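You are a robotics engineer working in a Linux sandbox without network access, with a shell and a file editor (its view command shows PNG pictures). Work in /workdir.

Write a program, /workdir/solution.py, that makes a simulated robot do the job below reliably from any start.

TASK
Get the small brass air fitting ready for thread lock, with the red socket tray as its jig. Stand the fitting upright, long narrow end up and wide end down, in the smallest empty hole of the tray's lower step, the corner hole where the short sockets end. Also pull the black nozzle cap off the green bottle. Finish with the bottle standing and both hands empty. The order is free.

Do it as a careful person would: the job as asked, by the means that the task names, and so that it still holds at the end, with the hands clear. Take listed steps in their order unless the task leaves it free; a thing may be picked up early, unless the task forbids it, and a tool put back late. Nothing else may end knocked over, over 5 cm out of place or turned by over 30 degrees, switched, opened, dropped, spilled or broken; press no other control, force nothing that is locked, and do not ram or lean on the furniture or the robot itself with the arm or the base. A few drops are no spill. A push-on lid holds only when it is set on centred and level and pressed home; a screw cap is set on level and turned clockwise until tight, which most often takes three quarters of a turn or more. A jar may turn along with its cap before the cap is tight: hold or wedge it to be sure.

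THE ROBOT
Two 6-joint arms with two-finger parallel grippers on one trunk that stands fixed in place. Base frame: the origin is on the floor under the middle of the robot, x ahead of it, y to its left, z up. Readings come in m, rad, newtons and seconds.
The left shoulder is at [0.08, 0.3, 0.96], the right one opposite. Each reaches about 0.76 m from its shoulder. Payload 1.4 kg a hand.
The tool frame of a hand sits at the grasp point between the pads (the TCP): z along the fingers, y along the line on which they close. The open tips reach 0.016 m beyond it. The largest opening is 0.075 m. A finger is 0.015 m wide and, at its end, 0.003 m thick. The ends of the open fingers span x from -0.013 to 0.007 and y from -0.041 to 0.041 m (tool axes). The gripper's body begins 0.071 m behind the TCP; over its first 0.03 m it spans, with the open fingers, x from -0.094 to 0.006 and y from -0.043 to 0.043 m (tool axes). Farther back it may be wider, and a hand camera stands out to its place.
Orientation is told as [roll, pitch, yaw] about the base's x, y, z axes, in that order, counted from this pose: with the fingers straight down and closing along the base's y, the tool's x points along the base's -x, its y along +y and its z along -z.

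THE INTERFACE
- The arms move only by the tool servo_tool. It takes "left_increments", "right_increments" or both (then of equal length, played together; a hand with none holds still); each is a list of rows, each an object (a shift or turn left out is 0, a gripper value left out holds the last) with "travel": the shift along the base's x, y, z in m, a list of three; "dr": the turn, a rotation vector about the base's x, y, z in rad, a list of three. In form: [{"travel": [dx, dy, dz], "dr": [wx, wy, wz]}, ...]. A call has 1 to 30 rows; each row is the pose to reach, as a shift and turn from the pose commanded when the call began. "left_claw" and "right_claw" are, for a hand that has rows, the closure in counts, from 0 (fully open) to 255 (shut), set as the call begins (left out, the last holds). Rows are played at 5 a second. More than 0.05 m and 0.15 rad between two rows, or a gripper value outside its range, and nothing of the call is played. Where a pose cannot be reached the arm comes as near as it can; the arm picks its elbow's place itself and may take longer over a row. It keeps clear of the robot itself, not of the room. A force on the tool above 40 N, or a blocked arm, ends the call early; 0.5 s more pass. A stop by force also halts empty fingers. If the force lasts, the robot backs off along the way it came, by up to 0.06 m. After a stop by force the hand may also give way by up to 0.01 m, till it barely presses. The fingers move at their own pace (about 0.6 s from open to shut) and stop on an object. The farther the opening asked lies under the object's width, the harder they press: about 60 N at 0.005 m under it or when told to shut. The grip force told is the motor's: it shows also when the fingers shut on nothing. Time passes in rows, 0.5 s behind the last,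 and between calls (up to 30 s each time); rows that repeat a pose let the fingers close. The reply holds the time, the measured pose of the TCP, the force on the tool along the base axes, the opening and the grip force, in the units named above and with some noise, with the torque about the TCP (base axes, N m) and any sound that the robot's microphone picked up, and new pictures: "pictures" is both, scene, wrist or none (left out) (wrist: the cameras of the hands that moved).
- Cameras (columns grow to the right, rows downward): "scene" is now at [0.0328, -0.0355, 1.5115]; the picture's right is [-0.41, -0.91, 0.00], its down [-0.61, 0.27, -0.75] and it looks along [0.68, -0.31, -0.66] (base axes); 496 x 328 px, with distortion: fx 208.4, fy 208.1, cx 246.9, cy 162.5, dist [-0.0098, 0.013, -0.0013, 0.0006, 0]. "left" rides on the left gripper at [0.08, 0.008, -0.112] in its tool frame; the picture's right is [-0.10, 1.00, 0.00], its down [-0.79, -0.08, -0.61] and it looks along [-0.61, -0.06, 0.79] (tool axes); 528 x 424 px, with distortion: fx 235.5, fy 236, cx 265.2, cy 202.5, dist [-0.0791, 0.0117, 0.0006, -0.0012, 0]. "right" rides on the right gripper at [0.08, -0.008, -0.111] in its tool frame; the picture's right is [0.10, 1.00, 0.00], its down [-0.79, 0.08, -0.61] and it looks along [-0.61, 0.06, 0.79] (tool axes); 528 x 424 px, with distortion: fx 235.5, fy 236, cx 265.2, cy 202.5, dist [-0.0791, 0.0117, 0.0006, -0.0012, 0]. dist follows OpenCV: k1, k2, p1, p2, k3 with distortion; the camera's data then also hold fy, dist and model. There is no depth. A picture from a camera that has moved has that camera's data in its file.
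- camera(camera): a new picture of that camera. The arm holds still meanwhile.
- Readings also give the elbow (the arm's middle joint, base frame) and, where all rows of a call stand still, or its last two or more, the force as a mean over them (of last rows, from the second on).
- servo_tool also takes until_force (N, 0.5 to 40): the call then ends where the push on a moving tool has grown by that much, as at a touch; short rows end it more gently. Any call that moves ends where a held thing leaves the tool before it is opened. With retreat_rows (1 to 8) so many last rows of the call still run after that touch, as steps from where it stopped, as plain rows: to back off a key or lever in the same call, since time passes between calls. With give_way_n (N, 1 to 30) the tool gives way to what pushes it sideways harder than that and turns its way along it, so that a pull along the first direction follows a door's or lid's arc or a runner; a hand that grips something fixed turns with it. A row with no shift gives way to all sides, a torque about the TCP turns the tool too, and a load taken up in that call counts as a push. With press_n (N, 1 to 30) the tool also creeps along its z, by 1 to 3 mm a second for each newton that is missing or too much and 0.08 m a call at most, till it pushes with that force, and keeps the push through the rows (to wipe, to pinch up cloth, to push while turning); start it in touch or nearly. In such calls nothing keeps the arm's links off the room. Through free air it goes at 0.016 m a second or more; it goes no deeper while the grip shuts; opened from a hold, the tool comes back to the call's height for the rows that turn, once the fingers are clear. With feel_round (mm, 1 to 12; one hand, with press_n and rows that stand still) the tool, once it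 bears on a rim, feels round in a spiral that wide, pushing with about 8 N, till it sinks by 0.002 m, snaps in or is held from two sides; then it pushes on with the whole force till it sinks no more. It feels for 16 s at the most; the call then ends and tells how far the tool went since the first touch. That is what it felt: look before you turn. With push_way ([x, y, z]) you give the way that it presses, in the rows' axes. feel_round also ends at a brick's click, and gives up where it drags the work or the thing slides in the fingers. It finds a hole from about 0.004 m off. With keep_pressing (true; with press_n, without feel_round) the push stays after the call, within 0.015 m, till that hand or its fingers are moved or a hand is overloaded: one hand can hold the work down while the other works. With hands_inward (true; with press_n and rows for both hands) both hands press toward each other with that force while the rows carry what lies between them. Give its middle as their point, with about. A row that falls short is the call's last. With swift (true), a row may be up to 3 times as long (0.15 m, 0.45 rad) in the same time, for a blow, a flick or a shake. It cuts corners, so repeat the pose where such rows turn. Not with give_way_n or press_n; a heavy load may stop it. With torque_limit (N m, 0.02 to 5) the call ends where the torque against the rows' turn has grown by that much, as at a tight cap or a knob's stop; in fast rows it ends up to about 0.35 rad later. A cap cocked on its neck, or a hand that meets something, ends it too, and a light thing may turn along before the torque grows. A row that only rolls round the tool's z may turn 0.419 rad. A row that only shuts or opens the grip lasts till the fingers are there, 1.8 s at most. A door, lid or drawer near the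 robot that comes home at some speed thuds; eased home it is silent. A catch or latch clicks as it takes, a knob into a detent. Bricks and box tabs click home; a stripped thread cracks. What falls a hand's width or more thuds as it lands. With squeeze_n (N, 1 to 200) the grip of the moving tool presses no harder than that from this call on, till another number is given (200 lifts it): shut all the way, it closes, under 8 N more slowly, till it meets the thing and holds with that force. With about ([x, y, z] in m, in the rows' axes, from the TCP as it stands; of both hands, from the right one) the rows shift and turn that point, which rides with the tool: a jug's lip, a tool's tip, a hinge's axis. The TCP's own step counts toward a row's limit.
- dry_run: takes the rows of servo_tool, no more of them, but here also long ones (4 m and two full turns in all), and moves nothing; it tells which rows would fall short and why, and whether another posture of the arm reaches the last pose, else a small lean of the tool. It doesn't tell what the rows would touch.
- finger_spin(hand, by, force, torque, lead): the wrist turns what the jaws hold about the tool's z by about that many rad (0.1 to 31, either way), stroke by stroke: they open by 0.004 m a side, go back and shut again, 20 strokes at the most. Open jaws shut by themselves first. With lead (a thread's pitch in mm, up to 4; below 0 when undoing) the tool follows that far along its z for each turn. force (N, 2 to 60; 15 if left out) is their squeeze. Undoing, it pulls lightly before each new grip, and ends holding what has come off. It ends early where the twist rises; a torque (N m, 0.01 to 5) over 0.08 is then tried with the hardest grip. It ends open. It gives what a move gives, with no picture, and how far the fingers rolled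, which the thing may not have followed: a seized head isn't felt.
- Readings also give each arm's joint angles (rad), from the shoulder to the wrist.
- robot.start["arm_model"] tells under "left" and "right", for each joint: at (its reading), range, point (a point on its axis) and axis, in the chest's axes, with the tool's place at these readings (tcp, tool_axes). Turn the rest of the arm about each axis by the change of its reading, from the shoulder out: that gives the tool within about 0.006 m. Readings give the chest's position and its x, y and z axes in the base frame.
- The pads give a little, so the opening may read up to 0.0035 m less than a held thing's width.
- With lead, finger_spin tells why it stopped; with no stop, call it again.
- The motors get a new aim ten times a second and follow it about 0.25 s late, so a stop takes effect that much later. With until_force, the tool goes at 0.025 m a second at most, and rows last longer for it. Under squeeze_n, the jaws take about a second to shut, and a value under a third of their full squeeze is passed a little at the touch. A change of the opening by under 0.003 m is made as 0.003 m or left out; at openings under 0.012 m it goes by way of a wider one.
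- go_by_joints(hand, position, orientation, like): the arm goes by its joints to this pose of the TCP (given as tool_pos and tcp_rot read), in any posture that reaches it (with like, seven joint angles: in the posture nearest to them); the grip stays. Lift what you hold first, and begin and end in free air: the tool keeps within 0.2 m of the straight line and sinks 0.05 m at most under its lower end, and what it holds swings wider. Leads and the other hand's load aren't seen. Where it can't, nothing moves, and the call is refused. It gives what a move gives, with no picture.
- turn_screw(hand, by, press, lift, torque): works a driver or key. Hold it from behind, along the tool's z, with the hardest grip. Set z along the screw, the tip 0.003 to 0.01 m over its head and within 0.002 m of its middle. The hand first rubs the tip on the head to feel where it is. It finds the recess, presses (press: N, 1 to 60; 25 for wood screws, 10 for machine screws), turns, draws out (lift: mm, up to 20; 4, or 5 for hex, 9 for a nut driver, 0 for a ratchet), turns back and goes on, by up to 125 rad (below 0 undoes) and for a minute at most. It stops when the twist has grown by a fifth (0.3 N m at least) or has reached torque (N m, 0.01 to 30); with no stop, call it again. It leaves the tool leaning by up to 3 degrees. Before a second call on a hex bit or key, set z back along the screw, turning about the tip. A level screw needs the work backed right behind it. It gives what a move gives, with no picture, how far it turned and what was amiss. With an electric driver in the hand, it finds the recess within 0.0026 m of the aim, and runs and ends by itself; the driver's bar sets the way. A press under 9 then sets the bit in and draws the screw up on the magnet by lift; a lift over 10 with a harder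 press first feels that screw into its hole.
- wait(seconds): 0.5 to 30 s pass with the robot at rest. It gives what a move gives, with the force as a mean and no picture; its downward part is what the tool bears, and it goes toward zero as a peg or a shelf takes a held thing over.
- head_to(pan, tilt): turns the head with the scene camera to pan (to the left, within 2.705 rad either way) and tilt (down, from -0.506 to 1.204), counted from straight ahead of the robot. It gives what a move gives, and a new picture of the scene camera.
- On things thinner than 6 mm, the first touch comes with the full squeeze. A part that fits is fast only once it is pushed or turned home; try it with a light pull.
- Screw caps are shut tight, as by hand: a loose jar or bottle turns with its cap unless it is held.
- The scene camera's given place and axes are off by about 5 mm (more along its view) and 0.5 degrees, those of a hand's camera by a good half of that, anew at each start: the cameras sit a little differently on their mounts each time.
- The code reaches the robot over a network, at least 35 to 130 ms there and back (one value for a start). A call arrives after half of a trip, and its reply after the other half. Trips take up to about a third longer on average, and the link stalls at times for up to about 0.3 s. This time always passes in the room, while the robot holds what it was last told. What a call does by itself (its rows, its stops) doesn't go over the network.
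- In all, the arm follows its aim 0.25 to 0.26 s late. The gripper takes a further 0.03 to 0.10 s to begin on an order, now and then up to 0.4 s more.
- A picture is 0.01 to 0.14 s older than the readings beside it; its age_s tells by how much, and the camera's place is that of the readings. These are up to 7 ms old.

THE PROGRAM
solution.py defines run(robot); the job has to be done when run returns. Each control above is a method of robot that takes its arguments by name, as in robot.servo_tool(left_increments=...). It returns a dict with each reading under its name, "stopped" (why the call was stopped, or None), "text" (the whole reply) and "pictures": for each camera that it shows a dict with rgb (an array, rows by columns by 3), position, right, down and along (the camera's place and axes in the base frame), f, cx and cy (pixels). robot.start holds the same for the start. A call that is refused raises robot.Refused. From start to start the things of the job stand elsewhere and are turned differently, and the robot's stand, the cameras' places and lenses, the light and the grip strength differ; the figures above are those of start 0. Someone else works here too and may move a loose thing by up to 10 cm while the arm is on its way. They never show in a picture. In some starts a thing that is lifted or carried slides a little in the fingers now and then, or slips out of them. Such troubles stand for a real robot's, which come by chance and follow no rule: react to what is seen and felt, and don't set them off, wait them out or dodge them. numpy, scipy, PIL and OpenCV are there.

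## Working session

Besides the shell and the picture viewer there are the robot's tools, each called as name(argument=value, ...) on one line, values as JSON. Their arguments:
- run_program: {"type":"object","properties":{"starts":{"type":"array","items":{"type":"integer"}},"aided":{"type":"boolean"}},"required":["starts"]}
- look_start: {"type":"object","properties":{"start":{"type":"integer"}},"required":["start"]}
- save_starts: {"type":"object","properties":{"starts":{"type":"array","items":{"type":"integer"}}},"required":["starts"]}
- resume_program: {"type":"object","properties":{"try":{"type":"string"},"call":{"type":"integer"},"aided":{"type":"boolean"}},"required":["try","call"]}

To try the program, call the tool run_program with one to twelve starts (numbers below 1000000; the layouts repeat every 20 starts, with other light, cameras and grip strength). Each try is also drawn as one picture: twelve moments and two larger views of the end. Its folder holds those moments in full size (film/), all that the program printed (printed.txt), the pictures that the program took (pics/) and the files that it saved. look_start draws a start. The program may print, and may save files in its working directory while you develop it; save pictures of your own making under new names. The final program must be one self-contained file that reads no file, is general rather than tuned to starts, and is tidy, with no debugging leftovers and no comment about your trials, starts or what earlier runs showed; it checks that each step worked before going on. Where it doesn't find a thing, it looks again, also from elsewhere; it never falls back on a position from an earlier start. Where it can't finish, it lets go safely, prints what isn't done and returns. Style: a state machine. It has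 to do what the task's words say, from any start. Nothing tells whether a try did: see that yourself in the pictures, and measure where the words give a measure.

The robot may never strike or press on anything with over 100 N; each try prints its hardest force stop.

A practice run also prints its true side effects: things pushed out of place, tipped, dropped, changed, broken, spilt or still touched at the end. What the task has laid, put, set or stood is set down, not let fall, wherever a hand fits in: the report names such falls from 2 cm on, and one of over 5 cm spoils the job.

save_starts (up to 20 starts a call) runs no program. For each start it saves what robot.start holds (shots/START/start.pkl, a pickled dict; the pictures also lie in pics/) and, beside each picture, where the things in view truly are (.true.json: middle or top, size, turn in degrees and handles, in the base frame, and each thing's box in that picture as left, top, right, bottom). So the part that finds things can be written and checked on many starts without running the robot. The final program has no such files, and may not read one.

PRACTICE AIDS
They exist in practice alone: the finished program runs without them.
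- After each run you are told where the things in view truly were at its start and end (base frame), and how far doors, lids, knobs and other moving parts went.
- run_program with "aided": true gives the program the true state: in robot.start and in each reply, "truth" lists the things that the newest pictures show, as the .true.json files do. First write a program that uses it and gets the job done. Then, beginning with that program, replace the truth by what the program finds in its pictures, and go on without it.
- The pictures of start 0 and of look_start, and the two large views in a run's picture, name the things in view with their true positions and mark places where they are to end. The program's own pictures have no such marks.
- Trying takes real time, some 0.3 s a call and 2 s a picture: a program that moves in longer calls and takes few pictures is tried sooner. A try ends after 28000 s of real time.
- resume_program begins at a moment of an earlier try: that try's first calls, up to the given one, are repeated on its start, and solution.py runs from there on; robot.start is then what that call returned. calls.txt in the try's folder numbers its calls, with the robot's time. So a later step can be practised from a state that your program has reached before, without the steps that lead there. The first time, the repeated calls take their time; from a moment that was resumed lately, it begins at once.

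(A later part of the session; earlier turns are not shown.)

```bash
cd /workdir; ls; ls dev dev/src runs; wc -l dev/src/*; cat dev/build.sh
```

```text
dev
pics
runs
shots
solution.py
start0
dev:
ba.py
base.py
build.sh
cam.py
clear.py
clear2.py
core.py
det1.py
devjob.py
devlog.py
ex1.py
ex2.py
ex3.py
ex4.py
ex5.py
ex6.py
ex7.py
ex8.py
ex9.py
fing.py
fing2.py
fing3.py
fing4.py
hand.py
jfit.py
lay.py
lib.py
meta.pkl
mont.py
mv.py
off1.py
off_003_start10.pkl
off_006_start3.pkl
plot.py
prof.py
pull1.py
reach.py
sh.py
shapefit.py
show.py
side.py
sil_003_start10_right.npy
sil_006_start3_left.npy
sil_006_start3_right.npy
src
src_v0
stiff.py
tc.pkl
tc2.pkl
tc3.pkl
tc4.pkl
tc5.pkl
traycal.py
traycal2.py
traycal3.py
traycal4.py
v1.py

dev/src:
a_geometry.py
b_shapes.py
c_vision.py
d_filter.py
e_robot.py
f_search.py
g_scene.py
h_job.py

runs:
002_start1
003_start10
004_start10
004_start2
005_start10
005_start2
006_start3
007_start0
007_start10
008_start10
009_start10
010_start10
011_start0
011_start1
011_start12
011_start13
011_start2
011_start3
011_start4
011_start5
011_start6
011_start7
011_start8
011_start9
012_start13
  144 dev/src/a_geometry.py
   92 dev/src/b_shapes.py
  173 dev/src/c_vision.py
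  167 dev/src/d_filter.py
  162 dev/src/e_robot.py
   46 dev/src/f_search.py
  148 dev/src/g_scene.py
  329 dev/src/h_job.py
 1261 total
#!/bin/bash
# build.sh [extra dev files...]
cd /workdir/dev; cat src/*.py "$@" > ../solution.py; python3 -m py_compile ../solution.py && rm -rf ../__pycache__
```

```bash
cd /workdir/dev/src; cat a_geometry.py b_shapes.py
```

```text
"""Stand the brass air fitting in the red tray's corner hole and uncap the green bottle.

The arms' readings are some degrees off, so every thing is located by matching the outline of
its shape in the hand cameras' pictures. One Kalman filter holds the poses of the things along
with the arms' joint offsets, and a state machine does the job on top of it.
"""
from collections import Counter
from enum import Enum, auto

import cv2
import numpy as np
from scipy import ndimage
from scipy.spatial import ConvexHull
from scipy.spatial.transform import Rotation

MM = 1e-3
DEG = np.pi / 180
BENCH_Z = 0.9
UP = np.array([0.0, 0.0, 1.0])
FINGERS_DOWN = np.diag([-1.0, 1.0, -1.0])
FULL_OPENING = 75 * MM


# ---------------------------------------------------------------- geometry

def rotation(vector):
    return cv2.Rodrigues(np.asarray(vector, float))[0]


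def rotation_vector(matrix):
    return Rotation.from_matrix(matrix).as_rotvec()


def orthonormal(matrix):
    u, _, vt = np.linalg.svd(np.asarray(matrix, float))
    return u @ vt


def unit(v):
    return v / (np.linalg.norm(v, axis=-1, keepdims=True) + 1e-12)


def heading(angle):
    return np.array([np.cos(angle), np.sin(angle), 0.0])


def wrapped(angle, period=2 * np.pi):
    return (angle + period / 2) % period - period / 2


def tool_axes(tilt, azimuth):
    """Jaws closing level, fingers leaning by `tilt` from straight down toward `azimuth`."""
    return rotation(azimuth * UP) @ rotation([0, -tilt, 0]) @ FINGERS_DOWN


class Pose:
    """A rigid transform: `a * b` chains two, `a(points)` maps points."""

    def __init__(self, origin=(0, 0, 0), axes=np.eye(3)):
        self.origin = np.array(origin, float)
        self.axes = axes

    def __call__(self, points):
        return np.asarray(points) @ self.axes.T + self.origin

    def __mul__(self, other):
        return Pose(self(other.origin), self.axes @ other.axes)

    def inverse(self):
        return Pose(-self.origin @ self.axes, self.axes.T)

    def shifted(self, by):
        return Pose(self.origin + by, self.axes)

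    def toward(self, other, share):
        turn = rotation_vector(other.axes @ self.axes.T)
        return Pose(self.origin + share * (other.origin - self.origin), rotation(share * turn) @ self.axes)


def placing(point, target, axes):
    """The pose with these axes that has its `point` at `target`."""
    return Pose(target - axes @ point, axes)


def skin(solids):
    """Points spread over the faces of convex solids."""
    weights = np.array([(a, b, 6 - a - b) for a in range(7) for b in range(7 - a)]) / 6
    return np.vstack([weights @ solid[face] for solid in solids for face in ConvexHull(solid).simplices])


def clearance(points, solids):
    """About how far the points stay from the nearest of some convex solids."""
    faces = [ConvexHull(solid).equations for solid in solids]
    return min([(points @ planes[:, :3].T + planes[:, 3]).max(1).min() for planes in faces], default=np.inf)


class Arm:
    """The kinematics of one arm, from the robot's own model of it."""

    JOINTS = [0, 1, 3, 4, 5, 6]
    STRAIGHTEST_ELBOW = 0.45
    RANGE_MARGIN = 0.06
    TURN_WEIGHT = 0.2

    def __init__(self, start, side):
        model = start["arm_model"][side]
        chest = np.array(start["chest position"])
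        self.rest = np.array(model["at"])[self.JOINTS]
        self.low, self.high = np.array(model["range"])[self.JOINTS].T + [[self.RANGE_MARGIN], [-self.RANGE_MARGIN]]
        self.low[2] = self.STRAIGHTEST_ELBOW
        self.points = np.array(model["point"])[self.JOINTS] + chest
        self.directions = unit(np.array(model["axis"])[self.JOINTS])
        self.tool = Pose(np.array(model["tcp"]) + chest, orthonormal(np.array(model["tool_axes"]).T))

    def chain(self, joints):
        """The tool's pose, and a point on each joint's axis and that axis' direction."""
        moved, points, directions = Pose(), [], []
        for point, direction, change in zip(self.points, self.directions, joints - self.rest):
            points.append(moved(point))
            directions.append(moved.axes @ direction)
            turn = rotation(direction * change)
            moved = moved * Pose(point - turn @ point, turn)
        return moved * self.tool, np.array(points), np.array(directions)

    def forward(self, joints):
        return self.chain(joints)[0]

    def inverse(self, goal, joints):
        """The joints that come nearest to `goal` from `joints`, and whether they reach it."""
        for _ in range(40):
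            tool, points, directions = self.chain(joints)
            turn = cv2.Rodrigues(goal.axes @ tool.axes.T)[0].ravel()
            miss = np.r_[goal.origin - tool.origin, self.TURN_WEIGHT * turn]
            if np.linalg.norm(miss) < 0.01 * MM:
                break
            jacobian = np.r_[np.cross(directions, tool.origin - points).T, self.TURN_WEIGHT * directions.T]
            step = jacobian.T @ np.linalg.solve(jacobian @ jacobian.T + 1e-4 * np.eye(6), miss)
            joints = np.clip(joints + step * min(1, 0.4 / np.abs(step).max()), self.low, self.high)
        return joints, np.linalg.norm(miss) < 0.5 * MM

    def azimuth_to(self, point):
        return np.arctan2(*(point - self.points[0])[1::-1])


# ---------------------------------------------------------------- shapes

def ring(radius, z, centre=(0, 0), corners=20):
    angle = np.linspace(0, 2 * np.pi, corners, endpoint=False)
    return np.c_[centre[0] + radius * np.cos(angle), centre[1] + radius * np.sin(angle), np.full(corners, z)] * MM


def turned(*profile, **options):
    """The corners of a convex solid of revolution, from (radius, height) pairs in mm."""
    return np.vstack([ring(radius, z, **options) for radius, z in profile])


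def slab(*profile):
    """The corners of a convex solid with rounded oblong sections, from (half length, half width, height) in mm."""
    angle = np.linspace(0, 2 * np.pi, 28, endpoint=False)
    x, y = (np.sign(v) * np.abs(v) ** 0.7 for v in (np.cos(angle), np.sin(angle)))
    return np.vstack([np.c_[a * x, b * y, np.full(len(angle), z)] for a, b, z in profile]) * MM


def box(xs, ys, zs):
    return np.array([(x, y, z) for x in xs for y in ys for z in zs]) * MM


class Shape:
    """Convex `parts` that make the outline, `rims` of holes in level faces, and `clutter` that hides some of both."""

    def __init__(self, parts, rims=(), clutter=()):
        self.parts, self.rims, self.clutter = list(parts), list(rims), list(clutter)
        self.corners = np.vstack(self.parts)
        self.middle = (self.corners.min(0) + self.corners.max(0)) / 2


def tray_shape():
    """Origin on the bench under the corner hole, x from the lower step to the upper, y along the rows."""
    def prism(near, far):
        return np.array([(x, -11.4, z) for x, z in near] + [(x, 344.4, z) for x, z in far]) * MM

    lower = prism([(-16.9, 3.9), (-16.9, 10.1), (-12.5, 15.0), (61.9, 15.0), (61.9, 3.9)],
                  [(-15.9, 4.4), (-15.9, 17.0), (-11.6, 21.9), (66.8, 21.9), (66.8, 4.4)])
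    upper = prism([(15.0, 3.9), (15.0, 33.0), (17.3, 37.8), (61.9, 37.8), (61.9, 3.9)],
                  [(37.8, 4.4), (37.8, 25.8), (40.2, 30.6), (66.8, 30.6), (66.8, 4.4)])
    holes = [(0, 0, 9.07, 15.0), (5.5, 215.3, 13.9, 19.3), (7.9, 249.0, 16.5, 20.0), (8.8, 285.9, 17.3, 20.7),
             (11.7, 324.8, 18.0, 21.5), (37.5, 8.7, 18.0, 37.4), (38.3, 47.1, 17.2, 36.7),
             (39.4, 84.2, 16.0, 35.9), (41.9, 118.1, 13.7, 35.2)]
    short = [(0, 21, 8.5), (0, 42, 8.5), (0, 62, 8.5), (1, 84, 9.5), (3, 106, 10.5), (4, 131, 11.5),
             (5, 156, 12.5), (5, 184, 13)]
    deep = [(44, 148, 13.5), (45, 175, 12.5), (46, 203, 11.5), (47, 227, 10.5), (49, 251, 9.5), (51, 272, 8.5),
            (52, 293, 8.5), (53, 314, 8)]
    sockets = [turned((r + 1, low), (r + 1, high), centre=(x, y), corners=10)
               for row, low, high in ((short, 16, 33), (deep, 33, 66)) for x, y, r in row]
    return Shape([lower, upper], [ring(r, z, (x, y), 28) for x, y, r, z in holes], sockets)


def finger_shape(opening):
    """The ends of both fingers in the tool frame, with the rest of the gripper as clutter."""
    def pair(*corners):
        corners = np.array(corners) * MM + [0, opening / 2 + 0.55 * MM, 0]
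        return [corners, corners * [1, -1, 1]]

    tip = [(-6, 0, 16), (5.6, 0, 16), (-6, 2.4, 16), (5.6, 2.4, 16)]
    knee = [(-26.4, 0, -10.9), (6, 0, -10.9), (-26.4, 3, -10.9), (6, 6.9, -10.9)]
    root = [(-37.6, 0, -30), (6, 0, -30), (-37.6, 3, -30), (6, 14.9, -30)]
    heel = [(-38, -2, -26), (-38, 6, -26), (8, -2, -26), (8, 22, -26), (-55, -2, -47), (-55, 14, -47), (8, 32, -55)]
    base = [(x, y, z) for x in (-88, 8) for y in (-2, 26) for z in (-47, -70)]
    body = box((-94, 8), (-45, 45), (-64, -100))
    return Shape(pair(*tip, *knee) + pair(*knee, *root), clutter=pair(*heel) + pair(*base) + [body])


WRIST = [box((-76, -12), (-32, 32), (-100, -200)), box((-150, -80), (-32, 32), (-125, -200)),
         box((0, 102), (-22, 22), (-104, -132))]

TRAY = tray_shape()
HOLE_RIM_Z = 15 * MM
HOLE_FLOOR_Z = 4 * MM

FITTING = Shape([turned((7.95, 0), (7.95, 9.0), corners=6),
                 turned((4.8, 8), (4.8, 13.7), (3.4, 16.1)),
                 turned((3.4, 15.7), (4.8, 18.3), (5.15, 21.8), (4.6, 24.4), (3.8, 27.1))])
FITTING_HEAD = Shape(FITTING.parts[2:], clutter=[turned((4.8, 8), (4.8, 13.7))])
FITTING_GRIP = np.array([0, 0, 21.5]) * MM

CAP = Shape([turned((10.8, 0), (10.8, 6.3), (7.3, 8.6)), turned((7.3, 6), (6.3, 19.3), (4, 22.3)),
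             turned((4, 19), (4, 22.3), (1.85, 49.5))])
CAP_GRIP = np.array([0, 0, 32]) * MM
CAP_SEAT = np.array([0, 0, 114]) * MM
BOTTLE_BODY = slab((25, 13.5, 0), (26.8, 14.2, 4), (26.8, 14.2, 89.4), (24.5, 12.3, 96.7), (12.8, 8.4, 102.7))
BOTTLE_COLLAR = turned((13, 105), (13, 114))
BOTTLE = Shape([BOTTLE_BODY] + [part + CAP_SEAT for part in CAP.parts], clutter=[BOTTLE_COLLAR])
BARE_BOTTLE = Shape([BOTTLE_BODY], clutter=[BOTTLE_COLLAR, turned((7, 114), (2, 150))])
```

```bash
cd /workdir/dev/src; cat c_vision.py d_filter.py
```

```text
# ---------------------------------------------------------------- pictures

NEAREST = 10 * MM


class Picture:
    """A picture and its lens. Points are given in the camera's frame."""

    def __init__(self, data):
        self.rgb = np.asarray(data["rgb"], np.float32)
        self.read_pose = Pose(data["position"], orthonormal(np.array([data["right"], data["down"], data["along"]]).T))
        self.focal = np.array([data["f"], data.get("fy", data["f"])])
        self.centre = np.array([data["cx"], data["cy"]])
        self.distortion = data.get("dist", np.zeros(5))
        self.size = np.array(self.rgb.shape[1::-1])

    def balanced(self, tint, region=np.s_[:]):
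        """Takes the colour cast out, given the tint that a region has on average."""
        mean = self.rgb[region].mean((0, 1)) + 1
        self.rgb *= np.float32(tint * mean[1] / mean)
        return self

    def project(self, points):
        x, y = np.moveaxis(pinhole(points), -1, 0)
        k1, k2, p1, p2, k3 = self.distortion
        r2 = np.minimum(x * x + y * y, 3.0)
        radial = 1 + r2 * (k1 + r2 * (k2 + r2 * k3))
        bent = [x * radial + 2 * p1 * x * y + p2 * (r2 + 2 * x * x), y * radial + p1 * (r2 + 2 * y * y) + 2 * p2 * x * y]
        return np.stack(bent, -1) * self.focal + self.centre

    def shows(self, points, border=3):
        pixels = self.project(points)
        ahead = (points[..., 2] > NEAREST) & (np.linalg.norm(pinhole(points), axis=-1) < 1.7)
        return ahead & (pixels >= border).all(-1) & (pixels < self.size - border).all(-1)


def pinhole(points):
    return points[..., :2] / np.maximum(points[..., 2:], NEAREST)


def sampled(image, pixels):
    """The image's values at an array of (column, row) places."""
    flat = np.clip(pixels, -1e4, 1e4).reshape(-1, pixels.shape[-2], 2).astype(np.float32)
    values = cv2.remap(image, flat, None, cv2.INTER_LINEAR, borderMode=cv2.BORDER_REPLICATE)
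    return values.reshape(pixels.shape[:-1] + image.shape[2:])


def ramp(value, low, high):
    return np.clip((value - low) / (high - low), 0, 1).astype(np.float32)


def red_look(rgb):
    """Each look gives how much a pixel looks like its thing (0 to 1), and a channel that drops at the outline."""
    r, g, b = cv2.split(rgb)
    return ramp((r - np.maximum(g, b)) / (r + 15), 0.3, 0.5) * ramp((g - b) / (r + 15), 0.3, 0.15), r - g


def brass_look(rgb):
    r, g, b = cv2.split(rgb)
    return ramp((g - b) / (g + 15), 0.3, 0.5) * ramp(g / (r + 1), 1.02, 0.94), g - 1.4 * b


def dark_look(rgb):
    return ramp(rgb[..., 0], 150, 90), -rgb[..., 0]


def bottle_look(rgb):
    """Dark green or black."""
    r, g, _ = cv2.split(rgb)
    return ramp(r, 150, 100) * ramp((r - g) / (r + g + 20), 0.06, 0.0), -r


def brassiness(rgb):
    """Plain brass, without the orange where it mirrors the tray."""
    r, g, _ = cv2.split(rgb)
    return brass_look(rgb)[0] * ramp(g / (r + 1), 0.55, 0.65)


def greenness(rgb):
    r, g, b = cv2.split(rgb)
    return ramp((g - r) / (g + r + 20), -0.04, 0.0) * ramp((g - b) / (g + 20), 0.12, 0.25)


def contour(solid):
    """The corners that make the outline of what lies ahead of the camera of a convex solid, in one sense of turning."""
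    ahead, behind = solid[solid[:, 2] >= NEAREST], solid[solid[:, 2] < NEAREST]
    if len(ahead) == 0:
        return ahead
    share = (ahead[:, None, 2] - NEAREST) / (ahead[:, None, 2] - behind[:, 2])
    cuts = ahead[:, None] + share[..., None] * (behind - ahead[:, None])
    corners = np.vstack([ahead, cuts.reshape(-1, 3)])
    return corners[cv2.convexHull(pinhole(corners).astype(np.float32), returnPoints=False).ravel()]


def contours(solids):
    return [loop for loop in map(contour, solids) if len(loop) > 2]


def covered(points, loop, margin):
    """Whether the points are seen within a contour, widened by `margin` (rad)."""
    corners = pinhole(loop)
    along = unit(np.roll(corners, -1, 0) - corners)
    offset = pinhole(points)[:, None] - corners
    return (offset[..., 0] * along[:, 1] - offset[..., 1] * along[:, 0] < margin).all(1)


def marks_along(loop, spacing):
    """Points on a contour that are seen `spacing` (rad) apart, and its direction at each."""
    loop = np.vstack([loop, loop[:1]])
    reach = np.r_[0, np.cumsum(np.linalg.norm(np.diff(pinhole(loop), axis=0), axis=1))]
    marks = np.arange(spacing / 2, reach[-1], spacing)
    side = np.searchsorted(reach, marks) - 1
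    share = (marks - reach[side]) / (reach[side + 1] - reach[side])
    near, far = loop[side], loop[side + 1]
    share = share * near[:, 2] / (share * near[:, 2] + (1 - share) * far[:, 2])
    return near + share[:, None] * (far - near), unit(far - near)


def outline(picture, shape, pose, hiding, spacing):
    """Points on the visible outline of a shape at `pose` (camera frame), and their outward normals in the picture."""
    pixel = 1 / picture.focal[0]
    parts = contours(map(pose, shape.parts))
    open_rims = [rim for rim in map(pose, shape.rims)
                 if np.linalg.norm(np.ptp(rim, axis=0)) * (rim[0] @ pose.axes[:, 2]) < -6.4 * pixel * (rim[0] @ rim[0])]
    loops = [(part, 1, parts[:i] + parts[i + 1:]) for i, part in enumerate(parts)]
    loops += [(rim, -1, []) for rim in contours(open_rims)]
    points, tangents = np.zeros((0, 3)), np.zeros((0, 3))
    for loop, sense, others in loops:
        marks, directions = marks_along(loop, spacing * pixel)
        keep = picture.shows(marks)
        for other in others:
            keep &= ~covered(marks, other, -0.05 * pixel)
        points, tangents = np.vstack([points, marks[keep]]), np.vstack([tangents, sense * directions[keep]])
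    for loop in contours(map(pose, shape.clutter)) + hiding:
        keep = ~covered(points, loop, 1.5 * pixel)
        points, tangents = points[keep], tangents[keep]
    along = unit(picture.project(points + 0.1 * MM * tangents) - picture.project(points))
    return points, along[:, ::-1] * [1, -1]


def find_edges(likeness, channel, pixels, normals, reach):
    """How far along its normal the edge lies from each pixel, and where there is one."""
    steps = np.arange(-reach - 1, reach + 1.01, 0.25)
    profile = sampled(channel, pixels[:, None] + normals[:, None] * steps[:, None])
    drop, steps = profile[:, :-8] - profile[:, 8:], steps[4:-4]
    if drop.ndim == 3:
        drop = np.linalg.norm(drop, axis=2)
    best = np.argmax(drop * np.exp(-0.5 * (steps / reach) ** 2), axis=1)
    peak = drop[np.arange(len(best)), best]
    weight = np.maximum(drop - 0.5 * peak[:, None], 0) * (np.abs(steps - steps[best][:, None]) < 1.6)
    offset = (weight * steps).sum(1) / (weight.sum(1) + 1e-9)
    inside = sampled(likeness, pixels + normals * (offset[:, None] - 1.75))
    return offset, (peak > 12) & (inside > 0.3) & (best > 0) & (best < len(steps) - 1)


def silhouette(picture, loops):
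    mask = np.zeros(picture.rgb.shape[:2], np.uint8)
    for loop in loops:
        fine = np.linspace(loop, np.roll(loop, -1, 0), 8, endpoint=False, axis=1).reshape(-1, 3)
        cv2.fillPoly(mask, [np.int32(picture.project(fine) * 16)], 1, shift=4)
    return mask.astype(np.float32)


def best_shift(picture, likeness, loops, hiding, reach):
    """The shift in pixels that lays the contours' silhouette best over the likeness."""
    mask = silhouette(picture, loops)
    surround = cv2.dilate(mask, np.ones((11, 11))) - mask
    template = mask - 0.7 * surround
    seen = (likeness - 0.3) * (1 - silhouette(picture, hiding))
    score = cv2.matchTemplate(np.pad(seen, reach), template, cv2.TM_CCORR)
    return np.array(np.unravel_index(score.argmax(), score.shape))[::-1] - reach


# ---------------------------------------------------------------- what is where

def slopes(measure, mean, indices):
    """How a function of the state changes with some of the state's entries."""
    nudge, first = 1e-6, measure(mean)
    return np.transpose([(measure(mean + nudge * row) - first) / nudge for row in np.eye(len(mean))[indices]])


class Belief:
    """A Kalman filter. Hands and things each own a slice of its state."""

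    def __init__(self):
        self.mean = np.zeros(0)
        self.covariance = np.zeros((0, 0))

    def allot(self, spread):
        indices = np.arange(len(spread)) + len(self.mean)
        self.mean = np.pad(self.mean, (0, len(spread)))
        self.covariance = np.pad(self.covariance, (0, len(spread)))
        self.loosen(indices, spread)
        return indices

    def loosen(self, indices, spread):
        self.covariance[indices, indices] += np.square(spread) + 1e-14

    def reset(self, indices, spread):
        self.mean[indices] = 0
        self.covariance[indices] = self.covariance[:, indices] = 0
        self.loosen(indices, spread)

    def accept(self, match):
        prior = self.covariance[np.ix_(match.indices, match.indices)]
        gain = np.linalg.solve(prior, self.covariance[match.indices]).T
        self.mean += gain @ (match.mean - self.mean)[match.indices]
        self.covariance -= gain @ (prior - match.covariance) @ gain.T


class Thing:
    """A shape whose pose is estimated: in the room, or in the tool frame of the hand that holds it."""

    def __init__(self, belief, shape, look, spacing, grip=np.zeros(3)):
        self.belief, self.shape, self.look, self.spacing, self.grip = belief, shape, look, spacing, grip
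        self.indices = belief.allot(np.zeros(6))
        self.anchor, self.holder = None, None

    def put(self, pose, shift_spread, turn_spread, holder=None):
        self.anchor, self.holder = pose, holder
        self.belief.reset(self.indices, np.r_[shift_spread, turn_spread])

    def stand(self, place, yaw, spread, yaw_spread):
        self.put(Pose(np.r_[place[:2], BENCH_Z], rotation(yaw * UP)), [spread, spread, 0], [0, 0, yaw_spread])

    def loosen(self, shift_spread, turn_spread):
        self.belief.loosen(self.indices, np.r_[np.ones(3) * shift_spread, np.ones(3) * turn_spread])

    def pass_to(self, holder):
        """From now on the thing moves with this hand, or with none."""
        def local(mean):
            return holder.pose_for(mean).inverse() * self.pose_for(mean) if holder else self.pose_for(mean)

        def state(mean):
            return np.r_[local(mean)(self.grip), rotation_vector(local(mean).axes @ anchor.axes.T)]

        belief = self.belief
        anchor, jacobian = local(belief.mean), np.eye(len(belief.mean))
        jacobian[self.indices] = slopes(state, belief.mean, np.arange(len(belief.mean)))
        belief.covariance = jacobian @ belief.covariance @ jacobian.T
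        belief.mean[self.indices] = 0
        self.anchor, self.holder = anchor, holder
        self.loosen(0.3 * MM, 1 * DEG)

    def local_pose(self, mean):
        shift, turn = mean[self.indices].reshape(2, 3)
        axes = rotation(turn) @ self.anchor.axes
        return Pose(self.anchor(self.grip) + shift - axes @ self.grip, axes)

    def pose_for(self, mean):
        return self.holder.pose_for(mean) * self.local_pose(mean) if self.holder else self.local_pose(mean)

    @property
    def pose(self):
        return self.pose_for(self.belief.mean)

    @property
    def in_hand(self):
        return self.local_pose(self.belief.mean)

    @property
    def yaw(self):
        return np.arctan2(*self.pose.axes[1::-1, 0])

    def forget(self):
        self.anchor, self.holder = None, None

    def solids(self):
        return list(map(self.pose, self.shape.parts + self.shape.clutter)) if self.anchor else []

    def bulk(self):
        """One convex solid around all of it."""
        return [np.vstack(self.solids())] if self.anchor else []


class Match:
    """The state that best lays a thing's outline on the edges in one picture."""

    EDGE_NOISE = 1.0
    BLUR_SPREAD = 0.5
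    REACHES = np.array([12, 9, 7, 5, 4, 3, 2.5, 2, 2])

    def __init__(self, camera, picture, thing, hiding=(), search=True):
        belief = thing.belief
        self.indices = np.unique(np.r_[camera.indices, thing.indices, (thing.holder or thing).indices])
        self.mean, self.blur = belief.mean.copy(), 0.0
        self.prior_mean = belief.mean[self.indices]
        self.covariance = belief.covariance[np.ix_(self.indices, self.indices)]
        self.prior = np.linalg.inv(self.covariance)
        self.relative = lambda mean: camera.eye_for(mean, picture).inverse() * thing.pose_for(mean)
        self.picture, self.support, self.count, self.surprise = picture, 0.0, 0, 0.0
        eye = camera.eye_for(self.mean, picture).inverse()
        hiding = contours(map(eye, hiding))
        likeness, channel = thing.look(picture.rgb)
        doubt = self.doubt(thing.shape.middle)
        reaches = self.REACHES[self.REACHES <= min(4 + 2 * doubt, thing.spacing * 4)]
        for reach in [None] * search + list(reaches):
            pose = self.relative(self.mean)
            points, normals = outline(picture, thing.shape, pose, hiding, thing.spacing)
            if len(points) < 10:
                self.support, self.count = 0.0, 0
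                return
            pixels = picture.project(points)
            if reach is None:
                loops = contours(map(pose, thing.shape.parts))
                shift = best_shift(picture, likeness, loops, hiding, int(min(4 + 3.5 * doubt, 60)))
                offset, found, reach = normals @ shift, np.ones(len(points), bool), 9
            else:
                offset, found = find_edges(likeness, channel, pixels, normals, reach)
            edges = pixels + normals * offset[:, None]
            miss = self.solve(pose.inverse()(points)[found], normals[found], edges[found], reach / 3)
            self.count = int((np.abs(miss) < 0.8).sum())
            self.support = self.count / len(points)
        change = self.mean[self.indices] - self.prior_mean
        self.surprise = np.sqrt(change @ self.prior @ change)

    def doubt(self, point):
        """By how many pixels the point may lie off its expected place."""
        jacobian = slopes(lambda mean: self.picture.project(self.relative(mean)(point)), self.mean, self.indices)
        return np.sqrt(np.linalg.eigvalsh(jacobian @ self.covariance @ jacobian.T)[-1])

    def solve(self, points, normals, edges, tolerance):
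        def misses(mean):
            return ((self.picture.project(self.relative(mean)(points)) - edges) * normals).sum(1)

        start, first = self.mean[self.indices].copy(), misses(self.mean)
        jacobian = np.c_[slopes(misses, self.mean, self.indices), np.ones(len(points))]
        prior = np.pad(self.prior, (0, 1))
        prior[-1, -1] = self.BLUR_SPREAD ** -2
        pull = prior @ np.r_[self.prior_mean - start, 0]
        step = np.r_[np.zeros(len(start)), self.blur]
        for _ in range(5):
            weight = 1 / (1 + ((first + jacobian @ step) / tolerance) ** 2) / max(self.EDGE_NOISE, tolerance) ** 2
            covariance = np.linalg.inv(prior + jacobian.T @ (weight[:, None] * jacobian))
            step = covariance @ (pull - jacobian.T @ (weight * first))
        self.mean[self.indices] = start + step[:-1]
        self.blur, self.covariance = step[-1], covariance[:-1, :-1]
        return first + jacobian @ step
```

```bash
cd /workdir/dev/src; cat e_robot.py f_search.py
```

```text
# ---------------------------------------------------------------- the robot

class Camera:
    """A camera that sits a little off its mount."""

    def __init__(self, robot, belief, name, shift_spread, turn_spread):
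        self.robot, self.belief, self.name = robot, belief, name
        self.mount = self.indices = belief.allot(np.r_[shift_spread * np.array([1, 1, 1.5]), [turn_spread] * 3])

    def eye_for(self, mean, picture):
        shift, turn = mean[self.mount].reshape(2, 3)
        return picture.read_pose * Pose(shift, rotation(turn))


class Head(Camera):
    ROOM_TINT = np.array([1.09, 1, 0.87])

    def __init__(self, robot, belief):
        super().__init__(robot, belief, "scene", 4 * MM, 0.4 * DEG)

    def picture_toward(self, pan, tilt):
        self.robot.head_to(pan=pan, tilt=tilt)
        return Picture(self.robot.camera(camera=self.name)["pictures"][self.name]).balanced(self.ROOM_TINT)


class Hand(Camera):
    """An arm with its gripper and camera. Goals are true poses: the estimated errors of the readings are allowed for."""

    OFFSET_SPREAD = np.array([0.7, 0.7, 1, 2.5, 2.5, 2.5]) * DEG
    GRIPPER_TINT, GRIPPER_IN_PICTURE = np.array([0.96, 1, 1.07]), np.s_[330:, 220:310]
    STIFFNESS = np.array([80, 80, 80, 12, 12, 12])
    ROW_SHIFT, ROW_TURN, MOST_ROWS = 30 * MM, 0.1, 26

    def __init__(self, robot, belief, side):
        super().__init__(robot, belief, side, 2 * MM, 0.3 * DEG)
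        self.arm = Arm(robot.start, side)
        self.offsets = belief.allot(self.OFFSET_SPREAD)
        self.play = belief.allot(np.full(3, 1 * MM))
        self.indices = np.r_[self.mount, self.offsets, self.play]
        self.fingers = Thing(belief, None, dark_look, 2.5)
        self.fingers.put(Pose(), np.zeros(3), np.zeros(3), holder=self)
        self.read(robot.start)
        self.commanded, self.travelled = self.read_pose, 0.0

    def read(self, reply):
        def reading(name):
            return np.array(reply[f"{self.name}_{name}"], float)

        axes = Rotation.from_euler("xyz", reading("tcp_rot")).as_matrix() @ FINGERS_DOWN
        self.read_pose = Pose(reading("tool_pos"), axes)
        self.joints = reading("joint angles")[Arm.JOINTS]
        self.model_inverse = self.arm.forward(self.joints).inverse()
        self.opening, self.reply = float(reading("opening")), reply
        self.fingers.shape = finger_shape(self.opening)

    def correction(self, mean):
        return self.arm.forward(self.joints + mean[self.offsets]).shifted(mean[self.play]) * self.model_inverse

    def pose_for(self, mean):
        return self.correction(mean) * self.read_pose

    def eye_for(self, mean, picture):
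        return self.correction(mean) * super().eye_for(mean, picture)

    @property
    def pose(self):
        return self.pose_for(self.belief.mean)

    def solids(self):
        return self.fingers.solids() + list(map(self.pose, WRIST))

    def picture(self):
        """A new picture. The fingers in it tell how the camera sits."""
        reply = self.robot.servo_tool(**{f"{self.name}_increments": [{"travel": [0, 0, 0]}]}, pictures="wrist")
        self.read(reply)
        share = min(self.travelled / 0.05, 1)
        self.belief.loosen(self.play, (0.2 + 0.9 * share) * MM)
        self.belief.loosen(self.offsets[3:], (0.03 + 0.12 * share) * DEG)
        self.travelled = 0.0
        picture = Picture(reply["pictures"][self.name]).balanced(self.GRIPPER_TINT, self.GRIPPER_IN_PICTURE)
        match = Match(self, picture, self.fingers, search=False)
        if match.support > 0.4:
            self.belief.accept(match)
        return picture

    def joints_for(self, goal):
        """The joint readings at which the tool is truly at `goal`, and whether the arm reaches that."""
        offsets = self.belief.mean[self.offsets]
        joints, reached = self.arm.inverse(goal.shifted(-self.belief.mean[self.play]), self.joints + offsets)
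        return joints - offsets, reached

    def reaches(self, goal, least_elbow=0.6):
        joints, reached = self.arm.inverse(goal, self.arm.rest)
        return reached and joints[2] > least_elbow

    def rows_to(self, target, pace):
        """Increments along the straight way from the commanded pose to `target`, kept within the arm's reach."""
        start, joints, rows = self.commanded, self.joints, []
        turn = np.linalg.norm(rotation_vector(target.axes @ start.axes.T))
        count = np.ceil(max(np.linalg.norm(target.origin - start.origin) / pace, turn / self.ROW_TURN, 1))
        count = int(min(count, self.MOST_ROWS))
        for share in np.arange(1, count + 1) / count:
            pose = start.toward(target, share)
            joints, reached = self.arm.inverse(pose, joints)
            pose = pose if reached else self.arm.forward(joints)
            rows.append({"travel": (pose.origin - start.origin).tolist(),
                         "dr": rotation_vector(pose.axes @ start.axes.T).tolist()})
        return rows

    def command(self, target, pace=ROW_SHIFT, rest=1, opening=None, **options):
        """One servo call toward a pose given as it is read. Tells whether all of it was played."""
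        rows = self.rows_to(target, pace)
        options[f"{self.name}_increments"] = rows + rows[-1:] * rest
        if opening is not None:
            options[f"{self.name}_claw"] = int(round(255 * (1 - opening / FULL_OPENING)))
        reply = self.robot.servo_tool(**options)
        before = self.read_pose
        self.read(reply)
        self.travelled += np.linalg.norm(self.read_pose.origin - before.origin)
        played = not reply["stopped"] and not any("out of reach" in key for key in reply)
        end = Pose(self.commanded.origin + rows[-1]["travel"], rotation(rows[-1]["dr"]) @ self.commanded.axes)
        self.commanded = end if played else self.read_pose
        return played

    def go(self, goal, **options):
        return self.command(self.arm.forward(self.joints_for(goal)[0]), **options)

    def shift(self, by, **options):
        return self.command(self.commanded.shifted(by), **options)

    def nudge(self, goal):
        """A small correction that spares the shoulder, which sticks most, and eases off what friction has held back."""
        tool, points, directions = self.arm.chain(self.joints)
        willing = np.array([1, 0.1, 1, 1, 1, 1])
        jacobian = np.r_[np.cross(directions, tool.origin - points).T, 0.03 * directions.T] * willing
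        miss = np.r_[goal.origin - self.pose.origin, 0.03 * rotation_vector(goal.axes @ self.pose.axes.T)]
        change = willing * np.linalg.solve(jacobian.T @ jacobian + 1e-4 * np.eye(6), jacobian.T @ miss)
        lead = self.arm.inverse(self.commanded, self.joints)[0] - self.joints
        return self.command(self.arm.forward(self.joints + 0.6 * lead + 1.2 * change), rest=0)

    def settle(self, goal, sideways, upward, point=np.zeros(3), tries=8):
        """Brings a point of the tool frame within these distances of where `goal` has it."""
        for _ in range(tries):
            miss = goal(point) - self.pose(point)
            if np.hypot(*miss[:2]) < sideways and abs(miss[2]) < upward:
                return True
            self.nudge(Pose(self.pose.origin + miss * min(1, 8 * MM / np.linalg.norm(miss)), goal.axes))
        return False

    def lean(self, force):
        """Adds to the push on what the hand bears on, by leading each soft joint as far as its share takes."""
        tool, points, directions = self.arm.chain(self.joints)
        lead = np.cross(directions, tool.origin - points) @ force / self.STIFFNESS
        self.command(self.arm.forward(self.arm.inverse(self.commanded, self.joints)[0] + lead), rest=0)

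    def relax(self):
        self.command(self.read_pose, pace=15 * MM)

    def set_jaws(self, opening, rest=4, **options):
        self.command(self.commanded, rest=rest, opening=opening, **options)


# ---------------------------------------------------------------- searching the bench

def bench_grid(step):
    x, y = np.meshgrid(np.arange(0.28, 0.95, step), np.arange(-0.6, 0.6, step), indexing="ij")
    return np.stack([x, y, np.full_like(x, BENCH_Z)], -1)


def seen_at(picture, eye, image, points):
    """The image's values where points of the room are seen, and 0 outside the picture."""
    points = eye.inverse()(points)
    return sampled(image, picture.project(points)) * picture.shows(points, 0)


def search_tray(picture, eye):
    """Place and yaw of the red oblong that best fills the tray's footprint and no more, and how well."""
    step, half = 4 * MM, 56
    grid = bench_grid(step)
    red = np.pad(seen_at(picture, eye, red_look(picture.rgb)[0], grid + 15 * MM * UP), half).astype(np.float32)
    near = np.stack(np.mgrid[-half:half + 1, -half:half + 1], -1) * step
    best = (-1.0,)
    for yaw in np.arange(-60, 61, 4) * DEG:
        outside = (np.abs(near @ rotation(yaw * UP)[:2, :2]) - TRAY.corners.max(0)[:2] + TRAY.middle[:2]).max(-1)
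        inner, border = outside < 0, (outside > 12 * MM) & (outside < 30 * MM)
        score = cv2.matchTemplate(red, np.float32(inner / inner.sum() - border / border.sum()), cv2.TM_CCORR)
        if score.max() > best[0]:
            middle = grid[np.unravel_index(score.argmax(), score.shape)]
            best = score.max(), (middle - rotation(yaw * UP) @ TRAY.middle)[:2], yaw
    return best


def search_upright(picture, eye, likeness, heights, clear_width, clear_height, step):
    """Scores and places, best first, of columns that show the likeness up to `heights` and nothing of it around."""
    grid = bench_grid(step)
    across = unit(np.cross(UP, grid - eye.origin))

    def mean_at(offsets):
        return np.mean([seen_at(picture, eye, likeness, grid + side * across + z * UP) for side, z in offsets], axis=0)

    around = [[(-clear_width, z) for z in heights[::2]], [(clear_width, z) for z in heights[::2]],
              [(0, clear_height)], [(0, -clear_width * 1.5)]]
    score = mean_at([(0, z) for z in heights]) - 0.4 * np.sum([mean_at(offsets) for offsets in around], axis=0)
    peaks = (score == ndimage.maximum_filter(score, int(4 * clear_width / step))) & (score > 0.1)
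    order = np.argsort(-score[peaks])
    return list(zip(score[peaks][order], grid[peaks][order, :2]))
```

```bash
cd /workdir/dev/src; cat g_scene.py
```

```text
class Scene:
    """The cameras, the things, and what is known of where they are."""

    HEAD_VIEWS = [(-0.15, 0.85), (0.2, 0.9), (-0.45, 0.9)]
    HAND_VIEWS = [(0.42, 0.25), (0.45, 0.05)]
    CLEAR_Z = BENCH_Z + 0.19

    def __init__(self, robot):
        self.belief = belief = Belief()
        self.head = Head(robot, belief)
        self.left, self.right = self.hands = Hand(robot, belief, "left"), Hand(robot, belief, "right")
        self.tray = Thing(belief, TRAY, red_look, 4)
        self.fitting = Thing(belief, FITTING, brass_look, 1.5, FITTING_GRIP)
        self.bottle = Thing(belief, BOTTLE, bottle_look, 3)
        self.cap = Thing(belief, CAP, bottle_look, 1.5, CAP_GRIP)

    def other(self, hand):
        return self.left if hand is self.right else self.right

    def outward(self, hand):
        return 1 if hand is self.left else -1

    def rise(self, hand):
        """Draws the hand back along its fingers, and up over everything on the bench."""
        if hand.pose.origin[2] < self.CLEAR_Z - 20 * MM:
            hand.shift(-60 * MM * hand.pose.axes[:, 2], pace=12 * MM, rest=0)
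            azimuth = np.arctan2(*hand.pose.axes[1::-1, 1]) - 90 * DEG
            hand.go(Pose(np.r_[hand.pose.origin[:2], self.CLEAR_Z], tool_axes(45 * DEG, azimuth)), rest=0)

    def park(self, *hands):
        for hand in hands or self.hands:
            side = self.outward(hand)
            spot = Pose([0.31, 0.51 * side, self.CLEAR_Z], tool_axes(38 * DEG, side * 35 * DEG))
            if np.linalg.norm(hand.pose.origin - spot.origin) > 50 * MM:
                self.rise(hand)
                hand.go(spot, opening=FULL_OPENING)

    def match(self, camera, picture, thing):
        hiding = [solid for hand in self.hands for solid in (hand.fingers if hand is camera else hand).solids()]
        if thing is self.tray:
            hiding += self.fitting.solids() + self.bottle.solids() + self.cap.solids()
        return Match(camera, picture, thing, hiding)

    def accept(self, match, least_support=0.45):
        good = match.count > 12 and match.support > least_support and match.surprise < 6
        if good:
            self.belief.accept(match)
        return good

    def picture(self, hand):
        """A picture from a hand. The tray in it tells where the hand truly is."""
        picture = hand.picture()
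        if self.tray.anchor:
            self.accept(self.match(hand, picture, self.tray))
        return picture

    def sees(self, hand, thing, least_support=0.45):
        """Whether the hand's camera shows the thing about where it is thought to be."""
        return self.accept(self.match(hand, self.picture(hand), thing), least_support)

    def sees_held(self, thing):
        """Whether the thing is still between the fingers. It may have slid there."""
        hand = thing.holder
        picture = self.picture(hand)
        thing.loosen(0.15 * MM, 0.5 * DEG)
        if hand.opening < 2 * MM:
            return False
        if not self.accept(self.match(hand, picture, thing), 0.7):
            thing.loosen(np.array([2, 0.2, 2]) * MM, np.array([1, 8, 1]) * DEG)
            self.accept(self.match(hand, picture, thing))
        return True

    def views(self):
        """Pictures of the bench, first from the head and then from the hands."""
        self.park()
        for pan, tilt in self.HEAD_VIEWS:
            yield self.head, self.head.picture_toward(pan, tilt)
        for x, y in self.HAND_VIEWS:
            for hand in self.hands[::-1]:
                place = np.array([x, y * self.outward(hand), self.CLEAR_Z + 30 * MM])
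                hand.go(Pose(place, tool_axes(40 * DEG, hand.arm.azimuth_to(place))), rest=2)
                yield hand, hand.picture()
                self.park(hand)

    def search(self, spot, skip=0):
        """Goes through the views, but for the first `skip`, till `spot` finds its thing in one."""
        for number, (camera, picture) in enumerate(self.views()):
            if self.spot_tray(camera, picture) and number >= skip and spot(camera, picture):
                return True
        return False

    def spot_tray(self, camera, picture):
        if self.tray.anchor:
            self.accept(self.match(camera, picture, self.tray))
            return True
        score, place, yaw = search_tray(picture, camera.eye_for(self.belief.mean, picture))
        self.tray.stand(place, yaw, 20 * MM, 4 * DEG)
        if not (score > 0.45 and self.accept(self.match(camera, picture, self.tray), 0.35)):
            self.tray.forget()
            return False
        self.spot_bottle(camera, picture)
        return True

    def spot_fitting(self, camera, picture):
        """From the head the fitting is too small for its outline to be matched, so its colour has to do."""
        eye = camera.eye_for(self.belief.mean, picture)
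        heights = np.arange(3, 24, 5) * MM
        for score, place in search_upright(picture, eye, brassiness(picture.rgb), heights, 16 * MM, 45 * MM, 2.5 * MM)[:3]:
            self.fitting.stand(place, 0, 12 * MM, 20 * DEG)
            if score > 0.4 and (camera is self.head or self.accept(self.match(camera, picture, self.fitting), 0.75)):
                return True
        self.fitting.forget()
        return False

    def spot_bottle(self, camera, picture):
        eye = camera.eye_for(self.belief.mean, picture)
        heights = np.arange(10, 91, 20) * MM
        for score, place in search_upright(picture, eye, greenness(picture.rgb), heights, 45 * MM, 0.19, 5 * MM)[:3]:
            if score > 0.25 and self.turn_bottle(camera, picture, place + 12 * MM * unit(place - eye.origin[:2])):
                return True
        self.bottle.forget()
        return False

    def turn_bottle(self, camera, picture, place):
        """Matches the flat bottle near a place, however it is turned."""
        def match_at(yaw):
            self.bottle.stand(place, yaw, 15 * MM, 20 * DEG)
            return self.match(camera, picture, self.bottle)

        return self.accept(match_at(max(np.arange(0, 180, 30) * DEG, key=lambda yaw: match_at(yaw).support)))

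    def approaches(self, hand, poses_at, opening, obstacles, preferred):
        """The azimuths from which a hand reaches some poses, each with a cost that grows as room gets tight."""
        fingers = finger_shape(opening)
        points = skin(fingers.parts + fingers.clutter + WRIST)
        costs = {}
        for turn in np.arange(-56, 57, 7) * DEG:
            poses = poses_at(preferred + turn)
            if all(map(hand.reaches, poses)):
                room = clearance(np.vstack([pose(points) for pose in poses]), obstacles)
                costs[preferred + turn] = turn ** 2 + (max(30 * MM - room, 0) / (15 * MM)) ** 2
        return costs

    def best_approach(self, hand, poses_at, opening, obstacles, preferred):
        costs = self.approaches(hand, poses_at, opening, obstacles, preferred)
        return min(costs, key=costs.get, default=preferred)
```

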